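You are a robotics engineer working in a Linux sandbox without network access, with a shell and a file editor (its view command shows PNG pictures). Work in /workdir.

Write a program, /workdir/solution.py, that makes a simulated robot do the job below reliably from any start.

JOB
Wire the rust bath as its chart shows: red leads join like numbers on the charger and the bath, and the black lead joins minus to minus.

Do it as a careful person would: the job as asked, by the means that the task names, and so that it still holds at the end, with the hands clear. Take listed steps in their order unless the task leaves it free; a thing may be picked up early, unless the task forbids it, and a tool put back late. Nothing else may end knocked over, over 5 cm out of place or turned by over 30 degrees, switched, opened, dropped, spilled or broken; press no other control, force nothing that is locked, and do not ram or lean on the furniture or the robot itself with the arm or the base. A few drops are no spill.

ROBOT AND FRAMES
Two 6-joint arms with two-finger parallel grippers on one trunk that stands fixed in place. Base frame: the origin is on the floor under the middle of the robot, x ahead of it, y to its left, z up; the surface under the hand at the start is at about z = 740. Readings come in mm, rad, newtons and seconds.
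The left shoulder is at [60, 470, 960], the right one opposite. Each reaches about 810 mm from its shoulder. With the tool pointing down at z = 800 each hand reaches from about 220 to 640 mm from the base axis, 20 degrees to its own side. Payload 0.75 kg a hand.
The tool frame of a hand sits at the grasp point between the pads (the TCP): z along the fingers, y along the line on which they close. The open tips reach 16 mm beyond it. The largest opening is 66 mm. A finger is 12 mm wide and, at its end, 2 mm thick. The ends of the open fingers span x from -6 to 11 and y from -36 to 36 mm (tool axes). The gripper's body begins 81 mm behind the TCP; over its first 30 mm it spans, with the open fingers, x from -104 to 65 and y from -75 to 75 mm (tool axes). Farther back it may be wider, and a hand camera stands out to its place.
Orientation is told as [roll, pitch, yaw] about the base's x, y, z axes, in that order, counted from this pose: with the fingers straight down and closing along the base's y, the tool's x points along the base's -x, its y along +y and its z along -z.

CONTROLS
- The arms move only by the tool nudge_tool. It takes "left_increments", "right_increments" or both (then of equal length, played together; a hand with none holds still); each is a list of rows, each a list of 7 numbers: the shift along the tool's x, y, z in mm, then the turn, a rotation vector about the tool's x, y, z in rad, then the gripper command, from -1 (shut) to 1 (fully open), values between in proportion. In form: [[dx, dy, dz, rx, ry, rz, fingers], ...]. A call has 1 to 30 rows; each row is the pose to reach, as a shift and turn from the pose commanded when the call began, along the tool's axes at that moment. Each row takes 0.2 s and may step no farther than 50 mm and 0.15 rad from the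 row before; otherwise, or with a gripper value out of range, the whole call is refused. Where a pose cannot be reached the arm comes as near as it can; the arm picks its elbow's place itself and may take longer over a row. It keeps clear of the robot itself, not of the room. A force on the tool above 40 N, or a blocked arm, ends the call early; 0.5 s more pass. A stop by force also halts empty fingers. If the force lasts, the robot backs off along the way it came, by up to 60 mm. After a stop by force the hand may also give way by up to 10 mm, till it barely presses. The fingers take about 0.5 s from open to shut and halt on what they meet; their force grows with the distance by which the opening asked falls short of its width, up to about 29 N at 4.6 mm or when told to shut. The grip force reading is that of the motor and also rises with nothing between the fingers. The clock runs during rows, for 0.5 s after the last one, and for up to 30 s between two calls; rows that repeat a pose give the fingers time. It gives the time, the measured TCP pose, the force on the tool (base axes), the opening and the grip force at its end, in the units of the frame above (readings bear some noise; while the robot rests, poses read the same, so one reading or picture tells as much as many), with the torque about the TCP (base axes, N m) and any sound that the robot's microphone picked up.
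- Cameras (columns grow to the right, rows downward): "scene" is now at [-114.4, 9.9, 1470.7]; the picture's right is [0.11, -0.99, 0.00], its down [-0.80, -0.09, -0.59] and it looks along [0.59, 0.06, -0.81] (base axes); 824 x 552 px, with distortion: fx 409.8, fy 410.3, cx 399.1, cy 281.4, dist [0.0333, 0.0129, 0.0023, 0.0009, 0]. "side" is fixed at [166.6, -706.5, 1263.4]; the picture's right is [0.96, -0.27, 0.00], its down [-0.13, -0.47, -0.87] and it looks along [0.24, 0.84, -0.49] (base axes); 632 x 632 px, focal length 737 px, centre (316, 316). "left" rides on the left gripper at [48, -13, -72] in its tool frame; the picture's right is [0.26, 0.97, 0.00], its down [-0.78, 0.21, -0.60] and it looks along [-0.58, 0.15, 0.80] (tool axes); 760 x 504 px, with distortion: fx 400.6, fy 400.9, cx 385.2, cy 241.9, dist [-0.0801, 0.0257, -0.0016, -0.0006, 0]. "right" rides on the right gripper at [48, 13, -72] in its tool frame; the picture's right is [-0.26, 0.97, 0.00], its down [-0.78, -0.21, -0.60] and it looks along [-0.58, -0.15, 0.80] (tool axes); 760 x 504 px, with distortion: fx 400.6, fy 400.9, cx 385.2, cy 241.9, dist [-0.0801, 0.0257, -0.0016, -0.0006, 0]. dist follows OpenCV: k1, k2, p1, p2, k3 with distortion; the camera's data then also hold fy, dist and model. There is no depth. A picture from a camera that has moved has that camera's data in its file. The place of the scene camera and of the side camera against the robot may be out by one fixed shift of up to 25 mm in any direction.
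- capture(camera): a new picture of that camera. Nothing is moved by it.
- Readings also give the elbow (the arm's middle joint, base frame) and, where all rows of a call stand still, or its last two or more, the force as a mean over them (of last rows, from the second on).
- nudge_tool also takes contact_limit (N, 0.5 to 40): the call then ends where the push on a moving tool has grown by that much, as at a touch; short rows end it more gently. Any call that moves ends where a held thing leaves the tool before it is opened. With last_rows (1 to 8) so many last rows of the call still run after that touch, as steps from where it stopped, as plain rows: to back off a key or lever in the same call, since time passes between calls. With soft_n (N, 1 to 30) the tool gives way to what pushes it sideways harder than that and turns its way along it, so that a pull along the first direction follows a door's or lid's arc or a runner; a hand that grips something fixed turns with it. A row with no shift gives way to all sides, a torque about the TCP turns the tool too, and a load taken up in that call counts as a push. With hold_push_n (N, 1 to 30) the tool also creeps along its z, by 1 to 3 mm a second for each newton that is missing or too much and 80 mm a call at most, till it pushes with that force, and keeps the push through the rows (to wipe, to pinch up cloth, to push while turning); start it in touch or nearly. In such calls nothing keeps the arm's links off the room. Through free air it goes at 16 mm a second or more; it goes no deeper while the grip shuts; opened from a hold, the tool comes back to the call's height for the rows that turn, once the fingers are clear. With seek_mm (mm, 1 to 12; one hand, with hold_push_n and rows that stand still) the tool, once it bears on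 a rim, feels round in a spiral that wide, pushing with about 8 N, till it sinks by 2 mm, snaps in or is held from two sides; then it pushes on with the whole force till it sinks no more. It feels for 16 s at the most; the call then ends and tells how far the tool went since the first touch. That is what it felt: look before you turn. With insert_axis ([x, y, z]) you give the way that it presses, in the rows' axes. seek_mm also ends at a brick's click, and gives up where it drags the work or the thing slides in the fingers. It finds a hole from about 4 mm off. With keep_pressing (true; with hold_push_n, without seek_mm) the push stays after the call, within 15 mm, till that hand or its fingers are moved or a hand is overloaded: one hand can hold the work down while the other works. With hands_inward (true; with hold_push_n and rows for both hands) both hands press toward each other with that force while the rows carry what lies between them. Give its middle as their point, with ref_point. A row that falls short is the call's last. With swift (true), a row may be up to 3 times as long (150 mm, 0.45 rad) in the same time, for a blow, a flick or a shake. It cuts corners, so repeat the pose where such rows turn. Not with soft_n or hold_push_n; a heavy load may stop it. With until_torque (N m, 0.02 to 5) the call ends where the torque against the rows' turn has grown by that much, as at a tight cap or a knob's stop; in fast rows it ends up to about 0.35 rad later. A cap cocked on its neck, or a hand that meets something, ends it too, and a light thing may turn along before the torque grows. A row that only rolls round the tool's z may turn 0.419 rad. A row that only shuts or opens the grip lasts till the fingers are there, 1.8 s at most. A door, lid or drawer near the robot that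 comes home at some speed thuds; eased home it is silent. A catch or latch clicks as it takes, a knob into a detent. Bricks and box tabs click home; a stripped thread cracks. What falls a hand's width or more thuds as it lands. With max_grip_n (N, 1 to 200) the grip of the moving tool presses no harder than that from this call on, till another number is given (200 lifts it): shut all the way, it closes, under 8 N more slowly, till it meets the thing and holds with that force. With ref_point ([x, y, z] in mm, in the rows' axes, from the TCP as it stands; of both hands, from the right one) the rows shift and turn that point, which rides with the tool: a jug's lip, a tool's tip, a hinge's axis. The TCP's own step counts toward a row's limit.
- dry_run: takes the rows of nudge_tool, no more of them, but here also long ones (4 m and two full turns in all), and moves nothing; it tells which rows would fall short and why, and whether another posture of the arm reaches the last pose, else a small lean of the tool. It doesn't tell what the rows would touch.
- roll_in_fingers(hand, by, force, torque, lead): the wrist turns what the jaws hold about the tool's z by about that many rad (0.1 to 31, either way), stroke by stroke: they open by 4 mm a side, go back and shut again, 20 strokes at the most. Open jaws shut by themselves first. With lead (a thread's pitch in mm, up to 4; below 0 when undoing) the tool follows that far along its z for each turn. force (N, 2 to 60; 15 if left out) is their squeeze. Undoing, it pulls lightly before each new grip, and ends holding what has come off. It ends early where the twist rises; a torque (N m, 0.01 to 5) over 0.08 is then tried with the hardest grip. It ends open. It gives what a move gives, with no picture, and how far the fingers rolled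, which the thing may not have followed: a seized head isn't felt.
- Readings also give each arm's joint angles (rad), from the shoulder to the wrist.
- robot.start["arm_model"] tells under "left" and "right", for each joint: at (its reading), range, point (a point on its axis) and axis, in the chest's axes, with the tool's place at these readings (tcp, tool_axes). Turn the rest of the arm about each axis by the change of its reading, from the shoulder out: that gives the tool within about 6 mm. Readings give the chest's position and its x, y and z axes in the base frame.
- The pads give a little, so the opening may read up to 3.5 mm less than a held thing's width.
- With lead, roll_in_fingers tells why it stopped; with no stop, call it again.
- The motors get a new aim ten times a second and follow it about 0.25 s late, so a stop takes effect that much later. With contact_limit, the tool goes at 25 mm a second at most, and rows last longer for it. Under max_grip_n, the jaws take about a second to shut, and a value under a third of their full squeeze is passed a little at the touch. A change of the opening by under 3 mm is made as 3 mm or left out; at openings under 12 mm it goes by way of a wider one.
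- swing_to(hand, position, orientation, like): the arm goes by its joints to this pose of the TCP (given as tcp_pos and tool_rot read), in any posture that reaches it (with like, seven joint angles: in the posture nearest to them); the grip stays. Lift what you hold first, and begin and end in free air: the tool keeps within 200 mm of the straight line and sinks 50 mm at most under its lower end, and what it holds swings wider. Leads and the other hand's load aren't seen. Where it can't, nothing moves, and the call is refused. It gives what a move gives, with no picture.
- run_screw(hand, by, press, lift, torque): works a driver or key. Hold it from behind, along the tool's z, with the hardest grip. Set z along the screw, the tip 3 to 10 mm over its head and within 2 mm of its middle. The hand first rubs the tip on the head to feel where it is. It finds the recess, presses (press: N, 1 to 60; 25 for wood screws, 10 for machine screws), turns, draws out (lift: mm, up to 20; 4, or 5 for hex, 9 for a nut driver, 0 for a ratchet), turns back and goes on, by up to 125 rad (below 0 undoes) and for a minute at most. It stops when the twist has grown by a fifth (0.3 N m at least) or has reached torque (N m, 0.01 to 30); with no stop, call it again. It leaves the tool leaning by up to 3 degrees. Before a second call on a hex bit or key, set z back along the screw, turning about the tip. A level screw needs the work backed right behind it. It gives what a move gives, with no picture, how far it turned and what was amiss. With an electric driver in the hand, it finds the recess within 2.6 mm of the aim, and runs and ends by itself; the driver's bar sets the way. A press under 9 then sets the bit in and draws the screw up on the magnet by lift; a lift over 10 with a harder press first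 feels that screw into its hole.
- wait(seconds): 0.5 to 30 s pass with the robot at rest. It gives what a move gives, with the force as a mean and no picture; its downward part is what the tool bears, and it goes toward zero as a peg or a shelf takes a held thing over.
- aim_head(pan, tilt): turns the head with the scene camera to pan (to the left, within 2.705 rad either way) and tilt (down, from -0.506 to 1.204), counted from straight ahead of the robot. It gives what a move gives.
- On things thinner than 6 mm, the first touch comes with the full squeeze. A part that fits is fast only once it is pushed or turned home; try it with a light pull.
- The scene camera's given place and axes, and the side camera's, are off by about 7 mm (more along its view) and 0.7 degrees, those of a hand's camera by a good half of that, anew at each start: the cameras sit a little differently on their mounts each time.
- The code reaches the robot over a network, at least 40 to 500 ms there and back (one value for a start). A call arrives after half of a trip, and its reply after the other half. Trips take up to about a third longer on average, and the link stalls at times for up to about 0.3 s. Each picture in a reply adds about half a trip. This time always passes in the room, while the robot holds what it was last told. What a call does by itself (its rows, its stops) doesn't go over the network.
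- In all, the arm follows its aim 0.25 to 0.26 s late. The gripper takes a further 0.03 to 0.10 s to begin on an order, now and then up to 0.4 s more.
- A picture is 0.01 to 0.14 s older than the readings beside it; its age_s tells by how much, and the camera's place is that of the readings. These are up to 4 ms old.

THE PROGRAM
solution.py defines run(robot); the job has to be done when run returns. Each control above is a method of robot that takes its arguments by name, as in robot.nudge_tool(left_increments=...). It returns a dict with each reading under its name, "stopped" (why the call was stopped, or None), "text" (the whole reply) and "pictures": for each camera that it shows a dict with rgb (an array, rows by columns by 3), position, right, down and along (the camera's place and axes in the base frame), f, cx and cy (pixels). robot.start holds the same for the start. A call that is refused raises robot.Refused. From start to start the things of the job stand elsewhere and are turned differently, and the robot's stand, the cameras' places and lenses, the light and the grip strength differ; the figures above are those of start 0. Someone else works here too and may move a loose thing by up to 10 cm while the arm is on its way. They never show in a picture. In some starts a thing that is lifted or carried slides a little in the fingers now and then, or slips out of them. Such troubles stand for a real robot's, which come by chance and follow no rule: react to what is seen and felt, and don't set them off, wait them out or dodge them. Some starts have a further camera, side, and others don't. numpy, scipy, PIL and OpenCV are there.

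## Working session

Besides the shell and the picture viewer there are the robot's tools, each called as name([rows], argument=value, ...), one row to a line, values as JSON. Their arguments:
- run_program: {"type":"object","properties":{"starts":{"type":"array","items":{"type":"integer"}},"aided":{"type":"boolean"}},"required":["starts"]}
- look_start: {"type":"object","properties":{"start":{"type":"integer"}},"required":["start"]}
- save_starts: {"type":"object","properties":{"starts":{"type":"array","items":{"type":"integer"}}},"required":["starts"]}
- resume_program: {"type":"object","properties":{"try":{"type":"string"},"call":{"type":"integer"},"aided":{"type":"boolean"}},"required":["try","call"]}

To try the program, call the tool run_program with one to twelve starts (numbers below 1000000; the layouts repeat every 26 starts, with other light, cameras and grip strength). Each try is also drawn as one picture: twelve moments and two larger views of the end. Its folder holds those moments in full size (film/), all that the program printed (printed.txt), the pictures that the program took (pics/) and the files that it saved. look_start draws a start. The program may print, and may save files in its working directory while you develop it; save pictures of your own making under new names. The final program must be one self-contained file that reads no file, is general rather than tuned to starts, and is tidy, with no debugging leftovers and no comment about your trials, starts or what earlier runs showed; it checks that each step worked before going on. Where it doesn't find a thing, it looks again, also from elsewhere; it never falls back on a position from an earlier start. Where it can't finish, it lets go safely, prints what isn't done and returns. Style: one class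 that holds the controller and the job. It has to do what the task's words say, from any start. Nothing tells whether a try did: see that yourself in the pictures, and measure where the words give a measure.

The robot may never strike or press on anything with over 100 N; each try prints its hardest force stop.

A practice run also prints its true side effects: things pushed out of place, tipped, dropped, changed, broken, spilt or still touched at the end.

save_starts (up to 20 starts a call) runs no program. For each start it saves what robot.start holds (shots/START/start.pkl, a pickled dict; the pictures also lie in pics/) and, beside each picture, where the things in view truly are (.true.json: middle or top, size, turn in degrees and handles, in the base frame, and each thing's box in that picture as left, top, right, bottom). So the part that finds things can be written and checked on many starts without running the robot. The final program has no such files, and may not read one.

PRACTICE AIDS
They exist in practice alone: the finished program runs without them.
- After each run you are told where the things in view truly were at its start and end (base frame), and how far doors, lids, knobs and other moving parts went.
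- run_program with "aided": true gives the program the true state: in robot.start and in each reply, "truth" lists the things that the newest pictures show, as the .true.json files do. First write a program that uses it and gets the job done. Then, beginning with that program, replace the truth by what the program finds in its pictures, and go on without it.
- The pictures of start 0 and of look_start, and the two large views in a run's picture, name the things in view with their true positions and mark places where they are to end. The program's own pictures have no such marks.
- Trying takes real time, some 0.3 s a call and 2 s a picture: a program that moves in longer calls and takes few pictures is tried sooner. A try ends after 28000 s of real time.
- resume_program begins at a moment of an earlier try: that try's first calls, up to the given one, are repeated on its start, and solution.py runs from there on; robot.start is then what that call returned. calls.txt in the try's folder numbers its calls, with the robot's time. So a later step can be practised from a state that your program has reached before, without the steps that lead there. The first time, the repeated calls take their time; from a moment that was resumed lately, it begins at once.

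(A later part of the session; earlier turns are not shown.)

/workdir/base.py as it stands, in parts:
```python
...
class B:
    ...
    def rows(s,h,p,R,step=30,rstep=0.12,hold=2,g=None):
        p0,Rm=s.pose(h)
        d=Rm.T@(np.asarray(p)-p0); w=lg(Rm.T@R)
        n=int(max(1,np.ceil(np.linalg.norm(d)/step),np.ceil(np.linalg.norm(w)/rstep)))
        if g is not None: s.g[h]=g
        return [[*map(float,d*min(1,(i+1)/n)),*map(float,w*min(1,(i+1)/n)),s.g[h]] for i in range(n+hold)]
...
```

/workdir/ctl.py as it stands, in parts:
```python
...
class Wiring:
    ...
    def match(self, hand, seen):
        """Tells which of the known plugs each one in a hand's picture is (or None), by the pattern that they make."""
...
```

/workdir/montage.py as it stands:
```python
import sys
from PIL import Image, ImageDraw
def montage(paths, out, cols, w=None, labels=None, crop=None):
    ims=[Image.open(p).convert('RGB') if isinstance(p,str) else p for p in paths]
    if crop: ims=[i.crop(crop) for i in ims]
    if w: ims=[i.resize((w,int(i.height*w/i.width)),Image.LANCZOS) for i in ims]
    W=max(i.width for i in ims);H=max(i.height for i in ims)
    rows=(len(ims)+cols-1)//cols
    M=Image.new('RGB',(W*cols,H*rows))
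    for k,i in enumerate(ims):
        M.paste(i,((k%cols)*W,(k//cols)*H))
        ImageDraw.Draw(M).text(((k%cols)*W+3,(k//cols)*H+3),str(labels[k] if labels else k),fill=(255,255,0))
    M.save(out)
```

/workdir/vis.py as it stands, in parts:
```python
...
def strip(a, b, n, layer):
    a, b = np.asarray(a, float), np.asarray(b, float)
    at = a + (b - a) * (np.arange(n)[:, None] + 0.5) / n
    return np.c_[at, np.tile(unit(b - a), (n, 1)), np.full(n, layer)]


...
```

run_program(starts=[31,34,36,39,40,42,44,45,47,49,50,51], aided=true)

```text
start 31: the program ran to its end; ended at 1090 s after 838 calls; force stops 0; side effects: none; picture: runs/043_start31/film.png
truly, at the start (base frame, mm): red lead middle [282.0, 62.0, 743.0]; red banana plug middle [288.0, 331.0, 747.0], turned 178.0 degrees; red banana plug middle [277.0, -207.0, 747.0], turned 177.0 degrees; red lead middle [328.0, -6.0, 743.0]; red banana plug middle [323.0, 263.0, 747.0], turned 180.0 degrees; red banana plug middle [332.0, -275.0, 747.0], turned 179.0 degrees; red lead middle [402.0, 27.0, 743.0]; red banana plug middle [402.0, 296.0, 747.0], turned -180.0 degrees; red banana plug middle [402.0, -242.0, 747.0], turned 180.0 degrees; red lead middle [435.0, 35.0, 743.0]; red banana plug middle [435.0, 304.0, 747.0], turned -180.0 degrees; red banana plug middle [435.0, -234.0, 747.0], turned 180.0 degrees; black lead middle [369.0, 30.0, 743.0]; black banana plug middle [369.0, 299.0, 747.0], turned -180.0 degrees; black banana plug middle [369.0, -239.0, 747.0], turned 180.0 degrees; grey rust bath middle [545.0, -82.0, 793.0], turned -90.0 degrees
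truly, at the end (base frame, mm): red lead middle [524.0, 68.0, 872.0]; red banana plug middle [518.0, 252.0, 832.0], turned -5.0 degrees; red banana plug middle [596.0, 1.0, 857.0], turned 85.0 degrees; red lead middle [504.0, 58.0, 880.0]; red banana plug middle [515.0, 214.0, 831.0], turned -8.0 degrees; red banana plug middle [506.0, 0.0, 857.0], turned 144.0 degrees; red lead middle [517.0, -13.0, 872.0]; red banana plug middle [513.0, 176.0, 831.0], turned -9.0 degrees; red banana plug middle [598.0, -171.0, 857.0], turned 158.0 degrees; red lead middle [487.0, -13.0, 872.0]; red banana plug middle [511.0, 138.0, 831.0], turned -26.0 degrees; red banana plug middle [509.0, -172.0, 857.0], turned -112.0 degrees; black lead middle [517.0, 19.0, 867.0]; black banana plug middle [508.0, 100.0, 831.0], turned -1.0 degrees; black banana plug middle [522.0, -86.0, 857.0], turned -108.0 degrees; blue charger middle [530.0, 175.0, 780.0], turned -94.0 degrees
all five leads are plugged in mishaps 1

start 34: the program ran to its end; ended at 1248 s after 863 calls; force stops 0; side effects: none; picture: runs/043_start34/film.png
truly, at the start (base frame, mm): red lead middle [279.0, 28.0, 743.0]; red banana plug middle [274.0, 296.0, 747.0], turned 180.0 degrees; red banana plug middle [284.0, -241.0, 747.0], turned 179.0 degrees; red lead middle [326.0, 26.0, 743.0]; red banana plug middle [318.0, 294.0, 747.0], turned -180.0 degrees; red banana plug middle [335.0, -243.0, 747.0], turned 180.0 degrees; red lead middle [402.0, 27.0, 743.0]; red banana plug middle [402.0, 296.0, 747.0], turned -180.0 degrees; red banana plug middle [402.0, -242.0, 747.0], turned 180.0 degrees; red lead middle [440.0, 29.0, 743.0]; red banana plug middle [440.0, 298.0, 747.0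], turned 179.0 degrees; red banana plug middle [440.0, -240.0, 747.0], turned 178.0 degrees; black lead middle [369.0, 30.0, 743.0]; black banana plug middle [369.0, 299.0, 747.0], turned -180.0 degrees; black banana plug middle [369.0, -239.0, 747.0], turned 180.0 degrees; grey rust bath middle [550.0, -91.0, 793.0], turned -89.0 degrees
truly, at the end (base frame, mm): red lead middle [502.0, 87.0, 913.0]; red banana plug middle [516.0, 245.0, 831.0], turned -8.0 degrees; red banana plug middle [599.0, -4.0, 857.0], turned -156.0 degrees; red lead middle [502.0, 60.0, 861.0]; red banana plug middle [516.0, 207.0, 831.0], turned -11.0 degrees; red banana plug middle [509.0, -5.0, 861.0], turned 168.0 degrees; red lead middle [527.0, -24.0, 868.0]; red banana plug middle [515.0, 169.0, 831.0], turned -10.0 degrees; red banana plug middle [603.0, -176.0, 857.0], turned 116.0 degrees; red lead middle [483.0, -38.0, 855.0]; red banana plug middle [515.0, 131.0, 831.0], turned -27.0 degrees; red banana plug middle [512.0, -178.0, 857.0], turned 166.0 degrees; black lead middle [514.0, -58.0, 853.0]; black banana plug middle [514.0, 93.0, 831.0], turned -3.0 degrees; black banana plug middle [526.0, -91.0, 857.0], turned 120.0 degrees; grooved sheave middle [565.0, -615.0, 748.0], turned -90.0 degrees
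not wired: 2 of the bath did not snap home mishaps 0

start 36: the program ran to its end; ended at 1063 s after 637 calls; force stops 0; side effects: none; picture: runs/043_start36/film.png
truly, at the start (base frame, mm): red lead middle [243.0, 14.0, 743.0]; red banana plug middle [249.0, 283.0, 747.0], turned 178.0 degrees; red banana plug middle [238.0, -255.0, 747.0], turned 177.0 degrees; red lead middle [282.0, -13.0, 743.0]; red banana plug middle [281.0, 256.0, 747.0], turned 179.0 degrees; red banana plug middle [283.0, -282.0, 747.0], turned 178.0 degrees; red lead middle [352.0, -23.0, 743.0]; red banana plug middle [352.0, 246.0, 747.0], turned -180.0 degrees; red banana plug middle [352.0, -292.0, 747.0], turned 180.0 degrees; red lead middle [385.0, -15.0, 743.0]; red banana plug middle [385.0, 254.0, 747.0], turned -180.0 degrees; red banana plug middle [385.0, -284.0, 747.0], turned 180.0 degrees; black lead middle [313.0, -12.0, 743.0]; black banana plug middle [313.0, 257.0, 747.0], turned 179.0 degrees; black banana plug middle [314.0, -281.0, 747.0], turned 178.0 degrees; grey rust bath middle [495.0, -132.0, 793.0], turned -90.0 degrees
truly, at the end (base frame, mm): red lead middle [392.0, 26.0, 807.0]; red banana plug middle [477.0, 191.0, 831.0], turned 22.0 degrees; red banana plug middle [263.0, -173.0, 748.0], turned 153.0 degrees; red lead middle [433.0, -12.0, 862.0]; red banana plug middle [474.0, 153.0, 831.0], turned -7.0 degrees; red banana plug middle [433.0, -90.0, 862.0], turned 178.0 degrees; red lead middle [407.0, -56.0, 808.0]; red banana plug middle [472.0, 115.0, 832.0], turned -5.0 degrees; red banana plug middle [344.0, -279.0, 748.0], turned 173.0 degrees; red lead middle [404.0, -72.0, 791.0]; red banana plug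 middle [469.0, 77.0, 831.0], turned -28.0 degrees; red banana plug middle [383.0, -290.0, 748.0], turned -163.0 degrees; black lead middle [409.0, -68.0, 777.0]; black banana plug middle [466.0, 39.0, 831.0], turned -2.0 degrees; black banana plug middle [328.0, -283.0, 747.0], turned 0.0 degrees; grey rust bath middle [480.0, -170.0, 793.0], turned -82.0 degrees
gave up

start 39: the program ran to its end; ended at 1226 s after 803 calls; force stops 0; side effects: none; picture: runs/043_start39/film.png
truly, at the start (base frame, mm): red lead middle [248.0, 42.0, 743.0]; red banana plug middle [242.0, 311.0, 747.0], turned 180.0 degrees; red banana plug middle [254.0, -227.0, 747.0], turned 179.0 degrees; red lead middle [286.0, 25.0, 743.0]; red banana plug middle [286.0, 294.0, 747.0], turned -180.0 degrees; red banana plug middle [286.0, -244.0, 747.0], turned 180.0 degrees; red lead middle [352.0, 27.0, 743.0]; red banana plug middle [352.0, 296.0, 747.0], turned -180.0 degrees; red banana plug middle [352.0, -242.0, 747.0], turned 180.0 degrees; red lead middle [385.0, 35.0, 743.0]; red banana plug middle [385.0, 304.0, 747.0], turned -180.0 degrees; red banana plug middle [385.0, -234.0, 747.0], turned 180.0 degrees; black lead middle [319.0, 30.0, 743.0]; black banana plug middle [319.0, 299.0, 747.0], turned -180.0 degrees; black banana plug middle [319.0, -239.0, 747.0], turned 180.0 degrees; grey rust bath middle [495.0, -82.0, 793.0], turned -90.0 degrees
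truly, at the end (base frame, mm): red lead middle [438.0, 97.0, 874.0]; red banana plug middle [463.0, 242.0, 831.0], turned 28.0 degrees; red banana plug middle [549.0, 4.0, 858.0], turned 158.0 degrees; red lead middle [468.0, 73.0, 855.0]; red banana plug middle [474.0, 205.0, 831.0], turned 1.0 degrees; red banana plug middle [459.0, 4.0, 857.0], turned -175.0 degrees; red lead middle [474.0, -20.0, 877.0]; red banana plug middle [484.0, 169.0, 831.0], turned 6.0 degrees; red banana plug middle [549.0, -168.0, 857.0], turned 123.0 degrees; red lead middle [469.0, -46.0, 869.0]; red banana plug middle [495.0, 132.0, 831.0], turned -3.0 degrees; red banana plug middle [459.0, -168.0, 857.0], turned 115.0 degrees; black lead middle [446.0, -8.0, 847.0]; black banana plug middle [505.0, 96.0, 831.0], turned -8.0 degrees; black banana plug middle [474.0, -82.0, 857.0], turned 163.0 degrees; grooved sheave middle [515.0, -615.0, 748.0], turned -90.0 degrees
all five leads are plugged in mishaps 0

start 40: the program ran to its end; ended at 1904 s after 1217 calls; force stops 1, the hardest at 40 N; side effects: none; picture: runs/043_start40/film.png
truly, at the start (base frame, mm): red lead middle [241.0, 95.0, 743.0]; red banana plug middle [232.0, 364.0, 747.0], turned -179.0 degrees; red banana plug middle [250.0, -173.0, 747.0], turned -180.0 degrees; red lead middle [284.0, 55.0, 743.0]; red banana plug middle [279.0, 324.0, 747.0], turned 180.0 degrees; red banana plug middle [289.0, -214.0, 747.0], turned 179.0 degrees; red lead middle [352.0, 77.0, 743.0]; red banana plug middle [352.0, 346.0, 747.0], turned -180.0 degrees; red banana plug middle [352.0, -192.0, 747.0], turned 180.0 degrees; red lead middle [396.0, 45.0, 743.0]; red banana plug middle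 [390.0, 315.0, 747.0], turned 175.0 degrees; red banana plug middle [430.0, -222.0, 747.0], turned 175.0 degrees; black lead middle [319.0, 80.0, 743.0]; black banana plug middle [319.0, 349.0, 747.0], turned -180.0 degrees; black banana plug middle [319.0, -189.0, 747.0], turned 180.0 degrees; grey rust bath middle [514.0, -34.0, 793.0], turned -96.0 degrees
truly, at the end (base frame, mm): red lead middle [404.0, 133.0, 807.0]; red banana plug middle [489.0, 295.0, 832.0], turned 20.0 degrees; red banana plug middle [277.0, -68.0, 748.0], turned 150.0 degrees; red lead middle [451.0, 96.0, 855.0]; red banana plug middle [485.0, 257.0, 831.0], turned -15.0 degrees; red banana plug middle [498.0, 55.0, 860.0], turned 43.0 degrees; red lead middle [420.0, 59.0, 799.0]; red banana plug middle [482.0, 219.0, 831.0], turned -11.0 degrees; red banana plug middle [348.0, -165.0, 748.0], turned 177.0 degrees; red lead middle [447.0, 14.0, 808.0]; red banana plug middle [479.0, 181.0, 831.0], turned -4.0 degrees; red banana plug middle [409.0, -203.0, 748.0], turned 172.0 degrees; black lead middle [419.0, -8.0, 800.0]; black banana plug middle [476.0, 143.0, 831.0], turned -1.0 degrees; black banana plug middle [302.0, -206.0, 748.0], turned 159.0 degrees; grey rust bath middle [522.0, -35.0, 793.0], turned -98.0 degrees
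gave up

start 42: the program ran to its end; ended at 1381 s after 1019 calls; force stops 0; side effects: none; picture: runs/043_start42/film.png
truly, at the start (base frame, mm): red lead middle [291.0, 129.0, 743.0]; red banana plug middle [304.0, 398.0, 747.0], turned 176.0 degrees; red banana plug middle [278.0, -140.0, 747.0], turned 175.0 degrees; red lead middle [336.0, 125.0, 743.0]; red banana plug middle [336.0, 394.0, 747.0], turned -180.0 degrees; red banana plug middle [336.0, -144.0, 747.0], turned 180.0 degrees; red lead middle [402.0, 127.0, 743.0]; red banana plug middle [402.0, 396.0, 747.0], turned -180.0 degrees; red banana plug middle [402.0, -142.0, 747.0], turned 180.0 degrees; red lead middle [447.0, 147.0, 743.0]; red banana plug middle [448.0, 416.0, 747.0], turned 178.0 degrees; red banana plug middle [445.0, -122.0, 747.0], turned 178.0 degrees; black lead middle [369.0, 130.0, 743.0]; black banana plug middle [369.0, 399.0, 747.0], turned -180.0 degrees; black banana plug middle [369.0, -139.0, 747.0], turned 180.0 degrees; grey rust bath middle [563.0, 18.0, 793.0], turned -90.0 degrees
truly, at the end (base frame, mm): red lead middle [536.0, 180.0, 868.0]; red banana plug middle [514.0, 340.0, 832.0], turned 1.0 degrees; red banana plug middle [617.0, 104.0, 857.0], turned 145.0 degrees; red lead middle [510.0, 141.0, 856.0]; red banana plug middle [517.0, 302.0, 831.0], turned -11.0 degrees; red banana plug middle [527.0, 103.0, 857.0], turned 131.0 degrees; red lead middle [544.0, 74.0, 880.0]; red banana plug middle [521.0, 264.0, 831.0], turned -2.0 degrees; red banana plug middle [618.0, -68.0, 857.0], turned -157.0 degrees; red lead middle [496.0, 75.0, 840.0]; red banana plug middle [524.0, 226.0, 831.0], turned -15.0 degrees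; red banana plug middle [528.0, -69.0, 857.0], turned -157.0 degrees; black lead middle [527.0, 49.0, 863.0]; black banana plug middle [528.0, 189.0, 831.0], turned 2.0 degrees; black banana plug middle [542.0, 17.0, 857.0], turned 128.0 degrees; blue charger middle [538.0, 266.0, 780.0], turned -85.0 degrees
all five leads are plugged in mishaps 2

start 44: the program ran to its end; ended at 1219 s after 910 calls; force stops 0; side effects: none; picture: runs/043_start44/film.png
truly, at the start (base frame, mm): red lead middle [274.0, 23.0, 743.0]; red banana plug middle [272.0, 292.0, 747.0], turned 179.0 degrees; red banana plug middle [277.0, -246.0, 747.0], turned 179.0 degrees; red lead middle [325.0, 13.0, 743.0]; red banana plug middle [322.0, 282.0, 747.0], turned 179.0 degrees; red banana plug middle [328.0, -256.0, 747.0], turned 179.0 degrees; red lead middle [402.0, 27.0, 743.0]; red banana plug middle [402.0, 296.0, 747.0], turned -180.0 degrees; red banana plug middle [402.0, -242.0, 747.0], turned 180.0 degrees; red lead middle [435.0, 35.0, 743.0]; red banana plug middle [435.0, 304.0, 747.0], turned -180.0 degrees; red banana plug middle [435.0, -234.0, 747.0], turned 180.0 degrees; black lead middle [360.0, 31.0, 743.0]; black banana plug middle [361.0, 300.0, 747.0], turned 179.0 degrees; black banana plug middle [360.0, -238.0, 747.0], turned 178.0 degrees; grey rust bath middle [558.0, -98.0, 793.0], turned -85.0 degrees
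truly, at the end (base frame, mm): red lead middle [497.0, 70.0, 866.0]; red banana plug middle [515.0, 237.0, 831.0], turned -2.0 degrees; red banana plug middle [600.0, -12.0, 858.0], turned -152.0 degrees; red lead middle [506.0, 46.0, 860.0]; red banana plug middle [519.0, 199.0, 831.0], turned -12.0 degrees; red banana plug middle [510.0, -20.0, 860.0], turned 132.0 degrees; red lead middle [528.0, -33.0, 880.0]; red banana plug middle [522.0, 161.0, 832.0], turned -1.0 degrees; red banana plug middle [614.0, -183.0, 857.0], turned 173.0 degrees; red lead middle [485.0, -43.0, 844.0]; red banana plug middle [525.0, 123.0, 831.0], turned -33.0 degrees; red banana plug middle [524.0, -191.0, 857.0], turned -153.0 degrees; black lead middle [526.0, -67.0, 860.0]; black banana plug middle [528.0, 85.0, 831.0], turned 2.0 degrees; black banana plug middle [532.0, -104.0, 857.0], turned 115.0 degrees; grooved sheave middle [565.0, -615.0, 748.0], turned -90.0 degrees
all five leads are plugged in mishaps 0

start 45: the program ran to its end; ended at 1119 s after 759 calls; force stops 0; side effects: none; picture: runs/043_start45/film.png
truly, at the start (base frame, mm): red lead middle [235.0, 30.0, 743.0]; red banana plug middle [242.0, 299.0, 747.0], turned 177.0 degrees; red banana plug middle [227.0, -239.0, 747.0], turned 177.0 degrees; red lead middle [286.0, 25.0, 743.0]; red banana plug middle [286.0, 294.0, 747.0], turned -180.0 degrees; red banana plug middle [286.0, -244.0, 747.0], turned 180.0 degrees; red lead middle [352.0, 27.0, 743.0]; red banana plug middle [352.0, 296.0, 747.0], turned -180.0 degrees; red banana plug middle [352.0, -242.0, 747.0], turned 180.0 degrees; red lead middle [385.0, 35.0, 743.0]; red banana plug middle [385.0, 304.0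, 747.0], turned -180.0 degrees; red banana plug middle [385.0, -234.0, 747.0], turned 180.0 degrees; black lead middle [319.0, 30.0, 743.0]; black banana plug middle [319.0, 299.0, 747.0], turned -180.0 degrees; black banana plug middle [319.0, -239.0, 747.0], turned 180.0 degrees; blue charger middle [497.0, 178.0, 780.0], turned -100.0 degrees
truly, at the end (base frame, mm): red lead middle [486.0, 84.0, 866.0]; red banana plug middle [493.0, 255.0, 831.0], turned 13.0 degrees; red banana plug middle [554.0, 10.0, 857.0], turned 20.0 degrees; red lead middle [458.0, 67.0, 859.0]; red banana plug middle [487.0, 218.0, 831.0], turned -11.0 degrees; red banana plug middle [464.0, 14.0, 858.0], turned 131.0 degrees; red lead middle [492.0, -12.0, 875.0]; red banana plug middle [480.0, 180.0, 831.0], turned -15.0 degrees; red banana plug middle [548.0, -162.0, 857.0], turned 134.0 degrees; red lead middle [450.0, -11.0, 863.0]; red banana plug middle [474.0, 143.0, 832.0], turned -18.0 degrees; red banana plug middle [458.0, -158.0, 857.0], turned 157.0 degrees; black lead middle [519.0, -18.0, 871.0]; black banana plug middle [468.0, 106.0, 831.0], turned -10.0 degrees; black banana plug middle [476.0, -73.0, 857.0], turned 179.0 degrees; grooved sheave middle [515.0, -615.0, 748.0], turned -90.0 degrees
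all five leads are plugged in mishaps 0

start 47: the program ran to its end; ended at 1161 s after 770 calls; force stops 0; side effects: none; picture: runs/043_start47/film.png
truly, at the start (base frame, mm): red lead middle [244.0, 119.0, 743.0]; red banana plug middle [241.0, 388.0, 747.0], turned 179.0 degrees; red banana plug middle [247.0, -150.0, 747.0], turned 179.0 degrees; red lead middle [277.0, 104.0, 743.0]; red banana plug middle [277.0, 373.0, 747.0], turned 179.0 degrees; red banana plug middle [277.0, -165.0, 747.0], turned 178.0 degrees; red lead middle [352.0, 127.0, 743.0]; red banana plug middle [352.0, 396.0, 747.0], turned -180.0 degrees; red banana plug middle [352.0, -142.0, 747.0], turned 180.0 degrees; red lead middle [404.0, 147.0, 743.0]; red banana plug middle [422.0, 415.0, 747.0], turned 175.0 degrees; red banana plug middle [387.0, -121.0, 747.0], turned 174.0 degrees; black lead middle [317.0, 144.0, 743.0]; black banana plug middle [321.0, 413.0, 747.0], turned 178.0 degrees; black banana plug middle [313.0, -125.0, 747.0], turned 177.0 degrees; grey rust bath middle [507.0, 21.0, 793.0], turned -87.0 degrees
truly, at the end (base frame, mm): red lead middle [392.0, 184.0, 805.0]; red banana plug middle [479.0, 346.0, 831.0], turned 35.0 degrees; red banana plug middle [287.0, -31.0, 748.0], turned 167.0 degrees; red lead middle [460.0, 136.0, 825.0]; red banana plug middle [479.0, 308.0, 831.0], turned -1.0 degrees; red banana plug middle [465.0, -19.0, 752.0], turned -90.0 degrees; red lead middle [414.0, 108.0, 809.0]; red banana plug middle [479.0, 270.0, 831.0], turned 8.0 degrees; red banana plug middle [348.0, -113.0, 748.0], turned 176.0 degrees; red lead middle [431.0, 97.0, 782.0]; red banana plug middle [479.0, 232.0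, 831.0], turned -5.0 degrees; red banana plug middle [386.0, -129.0, 748.0], turned -9.0 degrees; black lead middle [380.0, 79.0, 791.0]; black banana plug middle [480.0, 194.0, 831.0], turned -1.0 degrees; black banana plug middle [310.0, -132.0, 748.0], turned 174.0 degrees; grey rust bath middle [507.0, 21.0, 793.0], turned -87.0 degrees
gave up

start 49: the program ran to its end; ended at 1129 s after 786 calls; force stops 0; side effects: none; picture: runs/043_start49/film.png
truly, at the start (base frame, mm): red lead middle [285.0, 52.0, 743.0]; red banana plug middle [287.0, 321.0, 747.0], turned 178.0 degrees; red banana plug middle [284.0, -217.0, 747.0], turned 178.0 degrees; red lead middle [334.0, 37.0, 743.0]; red banana plug middle [337.0, 306.0, 747.0], turned 178.0 degrees; red banana plug middle [331.0, -232.0, 747.0], turned 177.0 degrees; red lead middle [402.0, 27.0, 743.0]; red banana plug middle [402.0, 296.0, 747.0], turned -180.0 degrees; red banana plug middle [402.0, -242.0, 747.0], turned 180.0 degrees; red lead middle [435.0, 35.0, 743.0]; red banana plug middle [435.0, 304.0, 747.0], turned -180.0 degrees; red banana plug middle [435.0, -234.0, 747.0], turned 180.0 degrees; black lead middle [369.0, 30.0, 743.0]; black banana plug middle [369.0, 299.0, 747.0], turned -180.0 degrees; black banana plug middle [369.0, -239.0, 747.0], turned 180.0 degrees; grey rust bath middle [564.0, -90.0, 793.0], turned -84.0 degrees
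truly, at the end (base frame, mm): red lead middle [537.0, 90.0, 866.0]; red banana plug middle [530.0, 242.0, 831.0], turned -3.0 degrees; red banana plug middle [608.0, 0.0, 857.0], turned 173.0 degrees; red lead middle [519.0, 65.0, 846.0]; red banana plug middle [537.0, 205.0, 831.0], turned 2.0 degrees; red banana plug middle [519.0, -9.0, 857.0], turned 169.0 degrees; red lead middle [536.0, -17.0, 863.0]; red banana plug middle [544.0, 167.0, 831.0], turned 6.0 degrees; red banana plug middle [625.0, -171.0, 857.0], turned 128.0 degrees; red lead middle [490.0, -30.0, 865.0]; red banana plug middle [551.0, 130.0, 831.0], turned -20.0 degrees; red banana plug middle [535.0, -180.0, 858.0], turned -106.0 degrees; black lead middle [547.0, 7.0, 856.0]; black banana plug middle [557.0, 93.0, 831.0], turned 10.0 degrees; black banana plug middle [542.0, -93.0, 857.0], turned -151.0 degrees; grooved sheave middle [565.0, -615.0, 748.0], turned -90.0 degrees
all five leads are plugged in mishaps 0

start 50: the program ran to its end; ended at 1148 s after 811 calls; force stops 0; side effects: none; picture: runs/043_start50/film.png
truly, at the start (base frame, mm): red lead middle [243.0, -56.0, 743.0]; red banana plug middle [233.0, 213.0, 747.0], turned -179.0 degrees; red banana plug middle [253.0, -324.0, 747.0], turned -180.0 degrees; red lead middle [286.0, -25.0, 743.0]; red banana plug middle [286.0, 244.0, 747.0], turned -180.0 degrees; red banana plug middle [286.0, -294.0, 747.0], turned 180.0 degrees; red lead middle [352.0, -23.0, 743.0]; red banana plug middle [352.0, 246.0, 747.0], turned -180.0 degrees; red banana plug middle [352.0, -292.0, 747.0], turned 180.0 degrees; red lead middle [385.0, -21.0, 743.0]; red banana plug middle [384.0, 248.0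, 747.0], turned 179.0 degrees; red banana plug middle [387.0, -290.0, 747.0], turned 178.0 degrees; black lead middle [319.0, -5.0, 743.0]; black banana plug middle [317.0, 264.0, 747.0], turned 179.0 degrees; black banana plug middle [322.0, -274.0, 747.0], turned 179.0 degrees; grey rust bath middle [495.0, -132.0, 793.0], turned -90.0 degrees
truly, at the end (base frame, mm): red lead middle [495.0, 19.0, 867.0]; red banana plug middle [481.0, 190.0, 831.0], turned 16.0 degrees; red banana plug middle [551.0, -45.0, 857.0], turned 95.0 degrees; red lead middle [442.0, 8.0, 848.0]; red banana plug middle [478.0, 152.0, 831.0], turned -13.0 degrees; red banana plug middle [461.0, -45.0, 860.0], turned 140.0 degrees; red lead middle [478.0, -66.0, 869.0]; red banana plug middle [475.0, 115.0, 831.0], turned -9.0 degrees; red banana plug middle [552.0, -217.0, 857.0], turned 113.0 degrees; red lead middle [450.0, -55.0, 842.0]; red banana plug middle [473.0, 77.0, 831.0], turned -28.0 degrees; red banana plug middle [461.0, -217.0, 857.0], turned -88.0 degrees; black lead middle [472.0, -47.0, 848.0]; black banana plug middle [470.0, 39.0, 831.0], turned -4.0 degrees; black banana plug middle [476.0, -131.0, 857.0], turned -45.0 degrees; grooved sheave middle [515.0, -665.0, 748.0], turned -90.0 degrees
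all five leads are plugged in mishaps 0

start 51: the program ran to its end; ended at 1055 s after 797 calls; force stops 0; side effects: none; picture: runs/043_start51/film.png
truly, at the start (base frame, mm): red lead middle [296.0, 167.0, 743.0]; red banana plug middle [294.0, 435.0, 747.0], turned 179.0 degrees; red banana plug middle [298.0, -103.0, 747.0], turned 179.0 degrees; red lead middle [336.0, 125.0, 743.0]; red banana plug middle [336.0, 394.0, 747.0], turned -180.0 degrees; red banana plug middle [336.0, -144.0, 747.0], turned 180.0 degrees; red lead middle [402.0, 127.0, 743.0]; red banana plug middle [402.0, 396.0, 747.0], turned -180.0 degrees; red banana plug middle [402.0, -142.0, 747.0], turned 180.0 degrees; red lead middle [468.0, 166.0, 743.0]; red banana plug middle [473.0, 434.0, 747.0], turned 178.0 degrees; red banana plug middle [464.0, -103.0, 747.0], turned 177.0 degrees; black lead middle [369.0, 130.0, 743.0]; black banana plug middle [369.0, 399.0, 747.0], turned -180.0 degrees; black banana plug middle [369.0, -139.0, 747.0], turned 180.0 degrees; grey rust bath middle [581.0, 12.0, 793.0], turned -92.0 degrees
truly, at the end (base frame, mm): red lead middle [557.0, 166.0, 869.0]; red banana plug middle [535.0, 339.0, 831.0], turned -6.0 degrees; red banana plug middle [634.0, 96.0, 857.0], turned 77.0 degrees; red lead middle [534.0, 146.0, 859.0]; red banana plug middle [533.0, 301.0, 831.0], turned -2.0 degrees; red banana plug middle [544.0, 99.0, 857.0], turned 140.0 degrees; red lead middle [553.0, 77.0, 869.0]; red banana plug middle [532.0, 264.0, 831.0], turned -2.0 degrees; red banana plug middle [628.0, -76.0, 857.0], turned 150.0 degrees; red lead middle [530.0, 64.0, 861.0]; red banana plug middle [531.0, 226.0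, 831.0], turned -14.0 degrees; red banana plug middle [538.0, -73.0, 857.0], turned 179.0 degrees; black lead middle [525.0, 59.0, 855.0]; black banana plug middle [529.0, 188.0, 832.0], turned 0.0 degrees; black banana plug middle [556.0, 13.0, 857.0], turned 135.0 degrees; blue charger middle [549.0, 263.0, 780.0], turned -92.0 degrees
all five leads are plugged in mishaps 0
```

```bash
cd /workdir; for s in 34 36 40 44 47 50; do python3 ev.py 043_start$s 14 5 | cut -c1-520; done
```

```text
== runs/043_start34
#359 bath 2: TrR[348 -141] Ib2#396 sweep p shove pull_out shove z860
#514 bath 1: TrR[315 -90] Ib1#550 p p shove SNAP z857
#615 bath minus: TrK[342 -251] Ibminus#634 p SNAP z857
#672 bath 3: TrR[384 -196] Ib3#704 p SNAP z857
#744 bath 4: pickrR[425 -196] lay
#777 bath 4: TrR[358 -192] Ib4#812 p shove SNAP z857 not wired: 2 of the bath did not snap home
== runs/043_start36
#388 bath 2: TrR[308 -231] Ib2#423 sweep p shove !!#497 the right arm was stopped: stopped in row 3 ( put_back pull_out !!#509 the right arm was stopped: stopped in row 3 ( put_back pull_out
#521 bath 2: search TrR[240 -151] !!#534 the plug is not where it was
#537 bath 2: search rake !!#545 the plug is not where it was
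#548 bath 2: search TrR[240 -150] !!#558 the plug is not where it was
#561 bath 2: search rake !!#571 the plug is not where it was
#574 bath 2: search TrR[242 -152] !!#584 the plug is not where it was
#587 bath 2: search rake !!#597 the plug is not where it was
#600 bath 2: search pickrR[240 -150] !!#610 the plug is not where it was
#613 bath 2: search rake !!#624 the plug is not where it was
#627 bath 2: search pickrR[240 -150] !!#637 the plug is not where it was
== runs/043_start40
#411 bath 2: TrR[315 -81] Ib2#449 !!#465 the plug does not sit well in the fingers put_back pull_out lay
#491 bath 2: TrR[315 -85] Ib2#508 sweep p p pull_out p shove pull_out sweep p shove pull_out sweep p shove pull_out !!#793 the plug does not go home put_back pull_out lay
#812 bath 2: TlR[339 -43] Ib2#852 p p pull_out p p shove pull_out sweep p p pull_out p shove !!#1071 the left arm was stopped: stopped in row 3 (l put_back pull_out !!#1077 the plug slipped out of the fingers
#1080 bath 2: search pickrR[425 -199] !!#1096 the plug is not where it was
#1099 bath 2: search pickrR[426 -200] !!#1116 the plug is not where it was
#1119 bath 2: search pickrR[426 -199] !!#1136 the plug is not where it was
#1139 bath 2: search pickrR[426 -199] !!#1156 the plug is not where it was
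#1159 bath 2: search pickrR[426 -199] !!#1176 the plug is not where it was
#1179 bath 2: search pickrR[426 -199] !!#1196 the plug is not where it was
#1199 bath 2: search rake !!#1217 the plug is not where it was
== runs/043_start44
#397 bath 2: TrR[353 -173] Ib2#435 sweep p SNAP z857
#501 bath 1: TrR[326 -131] Ib1#540 sweep p p pull_out p SNAP z858
#644 bath minus: TrK[343 -290] Ibminus#662 sweep p shove SNAP z857
#740 bath 3: TrR[386 -240] Ib3#779 p shove SNAP z857
#836 bath 4: TrR[436 -255] Ib4#868 p SNAP z857 all five leads are plugged in
== runs/043_start47
#286 charger 1: TlR[249 381] Ic1#320 p shove SNAP z831
#370 bath 2: TlR[314 -68] Ib2#403 sweep !!#442 the plug slipped out of the fingers
#446 bath 2: search TrR[330 -14] !!#480 the plug is not where it was
#483 bath 2: search !!#527 a plug is nowhere to be seen
#529 bath 2: search !!#573 a plug is nowhere to be seen
#575 bath 2: search TrR[330 -13] !!#611 the plug is not where it was
#614 bath 2: search TrR[329 -14] !!#650 the plug is not where it was
#653 bath 2: search TrR[330 -14] !!#689 the plug is not where it was
#692 bath 2: search rake !!#699 the plug is not where it was
#702 bath 2: search TrR[329 -14] !!#730 the plug is not where it was
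#733 bath 2: search TrR[329 -13] !!#770 the plug is not where it was
== runs/043_start50
#356 bath 2: TrR[324 -201] Ib2#395 p SNAP z859
#433 bath 1: TrR[316 -158] Ib1#469 p shove SNAP z857
#522 bath minus: TrK[360 -287] Ibminus#559 p SNAP z857
#598 bath 3: search rake
#619 bath 3: pickrR[396 -252] lay
#651 bath 3: TrR[342 -204] Ib3#668 p SNAP z857
#714 bath 4: rake
#735 bath 4: TrR[383 -266] Ib4#770 p SNAP z857 all five leads are plugged in
```

```bash
cd /workdir && cat t32.py sc.py ov.py lg.sh; ls runs/043_start34 | head -20
```

```text
import re,glob,sys,cv2,numpy as np
want=sys.argv[2]; ims=[]; which=int(sys.argv[3]) if len(sys.argv)>3 else 3
for d in sorted(glob.glob('runs/%s_start*'%sys.argv[1])):
    try: T=[l.strip() for l in open(d+'/log.txt')]
    except: continue
    i=next((i for i,l in enumerate(T) if l.startswith('approach '+want)),None)
    if i is None: continue
    j=next((j for j in range(i,len(T)) if T[j] in('survey','recover')),len(T))
    pics=[int(l.split()[0][1:]) for l in T[i:j] if re.match(r'#\d+ pic',l)]
    z=[re.search(r'true \[.*, (\d+)\.0\]',l) for l in T[i:j] if 'true [' in l]
    ev=''.join({'press':'p','shove':'s','sweep':'w','pull_out':'o'}.get(l.split()[0],'') for l in T[i:j] if l)
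    if len(pics)<=which: continue
    im=cv2.imread(d+'/o%03d.jpg'%pics[which])
    if im is None: continue
    im=im[0:200,230:530].copy(); cv2.putText(im,'%s %s %s'%(d[5:].replace('start',''),ev,z[-1].group(1) if z else ''),(4,192),0,.55,(0,255,255),2); ims.append(im)
while len(ims)%5: ims.append(0*ims[0])
cv2.imwrite('v/a.png',np.vstack([np.hstack(ims[i:i+5]) for i in range(0,len(ims),5)]))
import sys,glob,pickle,cv2
from lib import *
# sc.py run_start:n,n ... -> v/a.png ; crops of the scene at state dumps
ims=[]; K=float(sys.argv[1]); cols=int(sys.argv[2])
for a in sys.argv[3:]:
    r,ns=a.split(':'); d=glob.glob('runs/'+r.replace('_','_start'))[0]
    for n in (ns.split(',') if ns else [f[-8:-4] for f in sorted(glob.glob(d+'/s0*.pkl')+glob.glob(d+'/s1*.pkl'))]):
        s=pickle.load(open(d+'/s%04d.pkl'%int(n),'rb')); rgb=cv2.imdecode(s['pic']['rgb'],1)
        v=make_view(dict(s['pic'],rgb=rgb)); c=project(v,(s['devices'][0][0]+s['devices'][1][0])/2-[50,0,20]).astype(int)+100
        im=cv2.resize(np.pad(rgb,((100,100),(100,100),(0,0)))[c[1]-65:c[1]+125,c[0]-160:c[0]+160],None,fx=K,fy=K,interpolation=cv2.INTER_CUBIC)
        cv2.putText(im,'%s #%d'%(r,int(n)),(4,14),0,.5,(255,255,0),1); ims.append(im)
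while len(ims)%cols: ims.append(0*ims[0])
cv2.imwrite('v/a.png',np.vstack([np.hstack(ims[i:i+cols]) for i in range(0,len(ims),cols)])[...,::-1])
import sys,glob
from montage import *
d='runs/'+sys.argv[1]; n=[int(a) for a in sys.argv[2].split(',')]
box=eval(sys.argv[3]) if len(sys.argv)>3 else (130,0,630,330); cols=int(sys.argv[4]) if len(sys.argv)>4 else min(len(n),3)
montage([d+'/o%03d.jpg'%k for k in n],'v/a.png',cols,crop=box,labels=n,w=int(sys.argv[5]) if len(sys.argv)>5 else None)
#!/bin/bash
# lg.sh run from to [width]
awk -v a=$2 -v b=$3 '{ if (match($0,/^ *#[0-9]+/)) { s=substr($0,RSTART,RLENGTH); sub(/ *#/,"",s); n=s+0 } if (n>=a && n<=b) print }' /workdir/runs/$1/log.txt | sed 's/^ *//; s/  */ /g; s/\[ /[/g; s/ \]/]/g' | cut -c1-${4:-170}
calls.txt
film
film.png
fits.pkl
log.txt
o000.jpg
o004.jpg
o007.jpg
o010.jpg
o012.jpg
o024.jpg
o040.jpg
o043.jpg
o046.jpg
o049.jpg
o057.jpg
o075.jpg
o080.jpg
o083.jpg
o086.jpg
```

```bash
cd /workdir && python3 t32.py '043' 'bath 2' 3 && cp v/a.png v/b.png && python3 sc.py 1.55 3 043_31:$(python3 ev.py 043_start31 | grep -m1 'bath 2' | cut -d' ' -f1 | tr -d '#') 043_34:359,514 043_36:388,521 043_40:411 043_44:397,501 043_47:370 043_50:356,433 043_39:$(python3 ev.py 043_start39 | grep -m1 'bath 2' | cut -d' ' -f1 | tr -d '#')
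```

```text
(no output)
```

View /workdir/v/b.png

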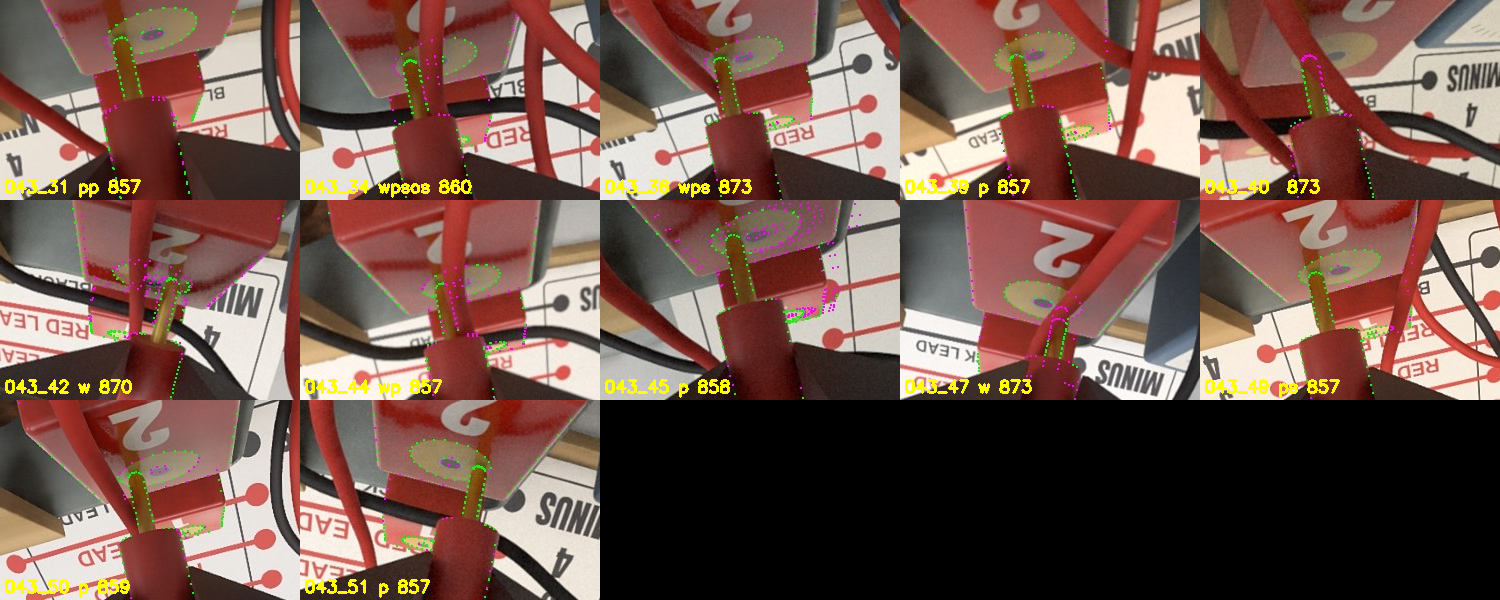

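View /workdir/v/a.png

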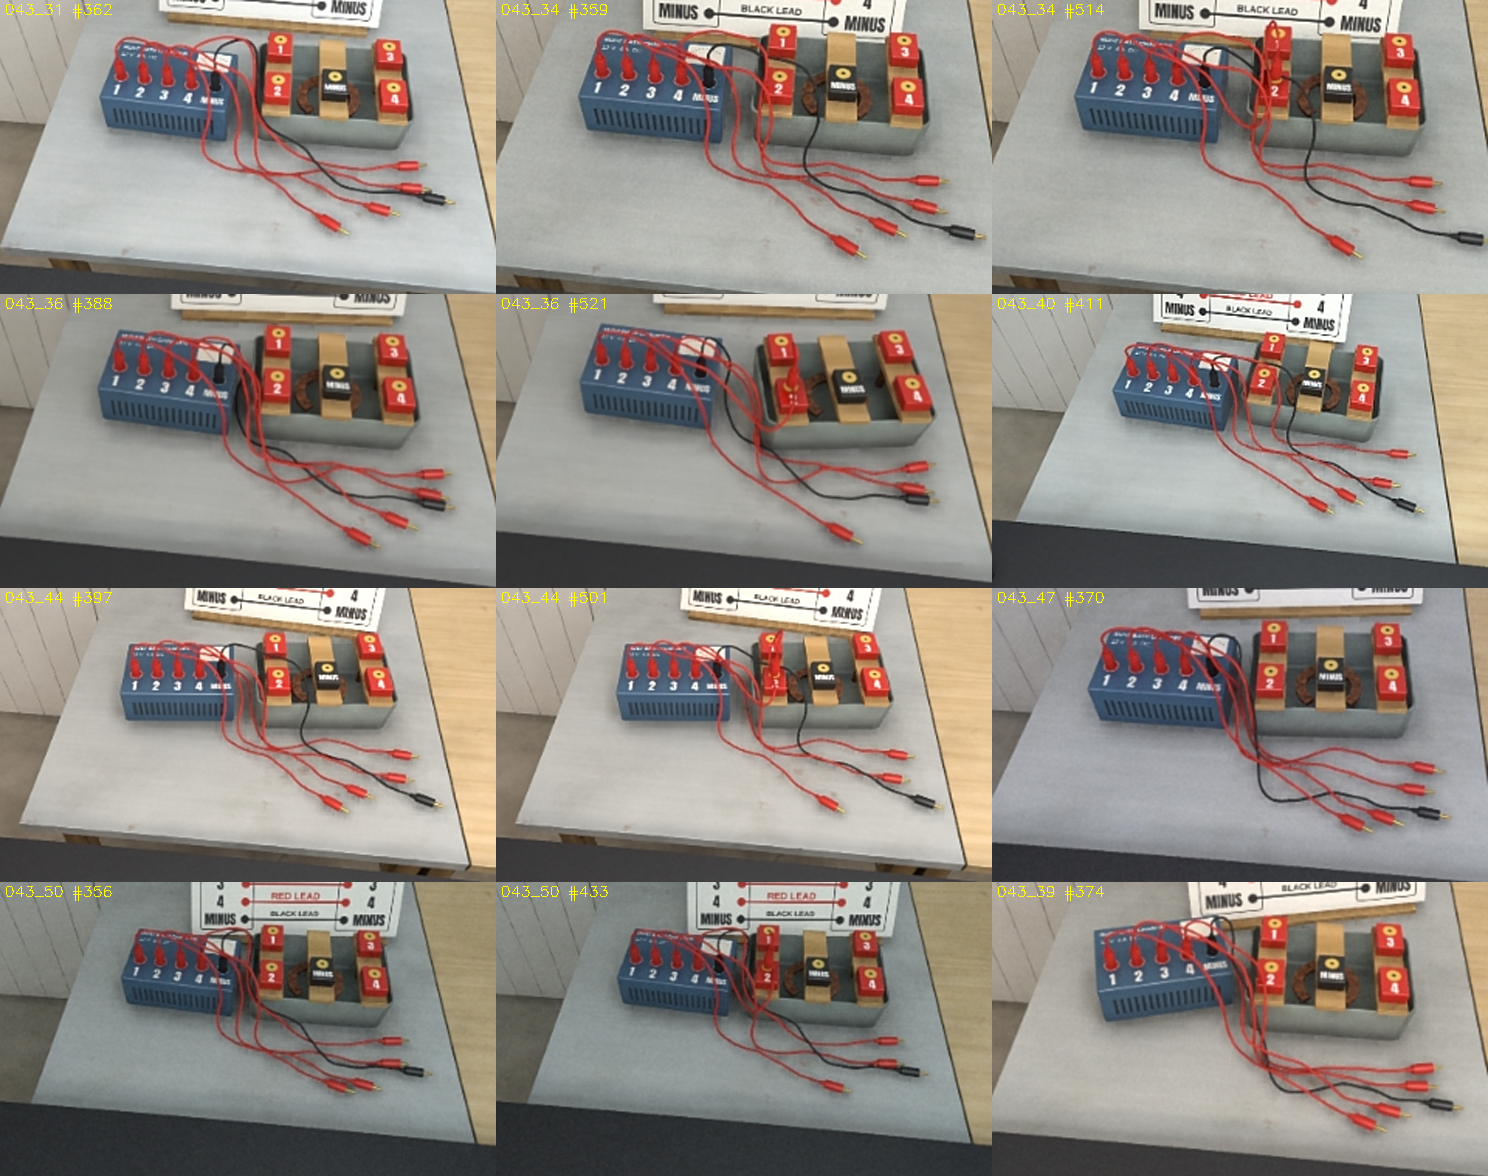

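```bash
cd /workdir && cat > t34.py <<'E'
import re,glob,sys,cv2,numpy as np
want=sys.argv[1]; rows=[]; K=float(sys.argv[2]); N=int(sys.argv[3])
for a in sys.argv[4:]:
    d='runs/'+a.replace('_','_start'); T=[l.strip() for l in open(d+'/log.txt')]
    i=next(i for i,l in enumerate(T) if l.startswith('approach '+want))
    j=next((j for j in range(i,len(T)) if T[j] in('survey',)),len(T))
    pics=[int(l.split()[0][1:]) for l in T[i:j] if re.match(r'#\d+ pic',l)][:N]
    row=[]
    for n in pics:
        im=cv2.resize(cv2.imread(d+'/o%03d.jpg'%n)[:400,60:700],None,fx=K,fy=K,interpolation=cv2.INTER_AREA); cv2.putText(im,'%s #%d %s'%(a,n,T[i].split()[-1]),(4,im.shape[0]-6),0,.5,(0,255,255),1); row.append(im)
    while len(row)<N: row.append(0*row[0])
    rows.append(np.hstack(row))
cv2.imwrite('v/a.png',np.vstack(rows))
E
python3 t34.py 'bath 2' 0.58 5 043_36 043_40 043_42 043_44 043_47 043_50; python3 -c "import mujoco" 2>&1; grep -n "true" runs/043_start44/log.txt | awk -F'true' '{print $1 $2}' | sed 's/  */ /g' | awk 'NR>0' | grep -E "5[01][0-9]\.0, -[12][0-9]\.0" | head -20
```

```text
812: #454 pic right [511.0, -20.0, 873.0] tilt 1 yaw 165.0
849: #477 pic right [513.0, -21.0, 873.0] tilt 1 yaw 165.0
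881: #496 pic right [514.0, -16.0, 857.0] tilt 1 yaw 164.0
```

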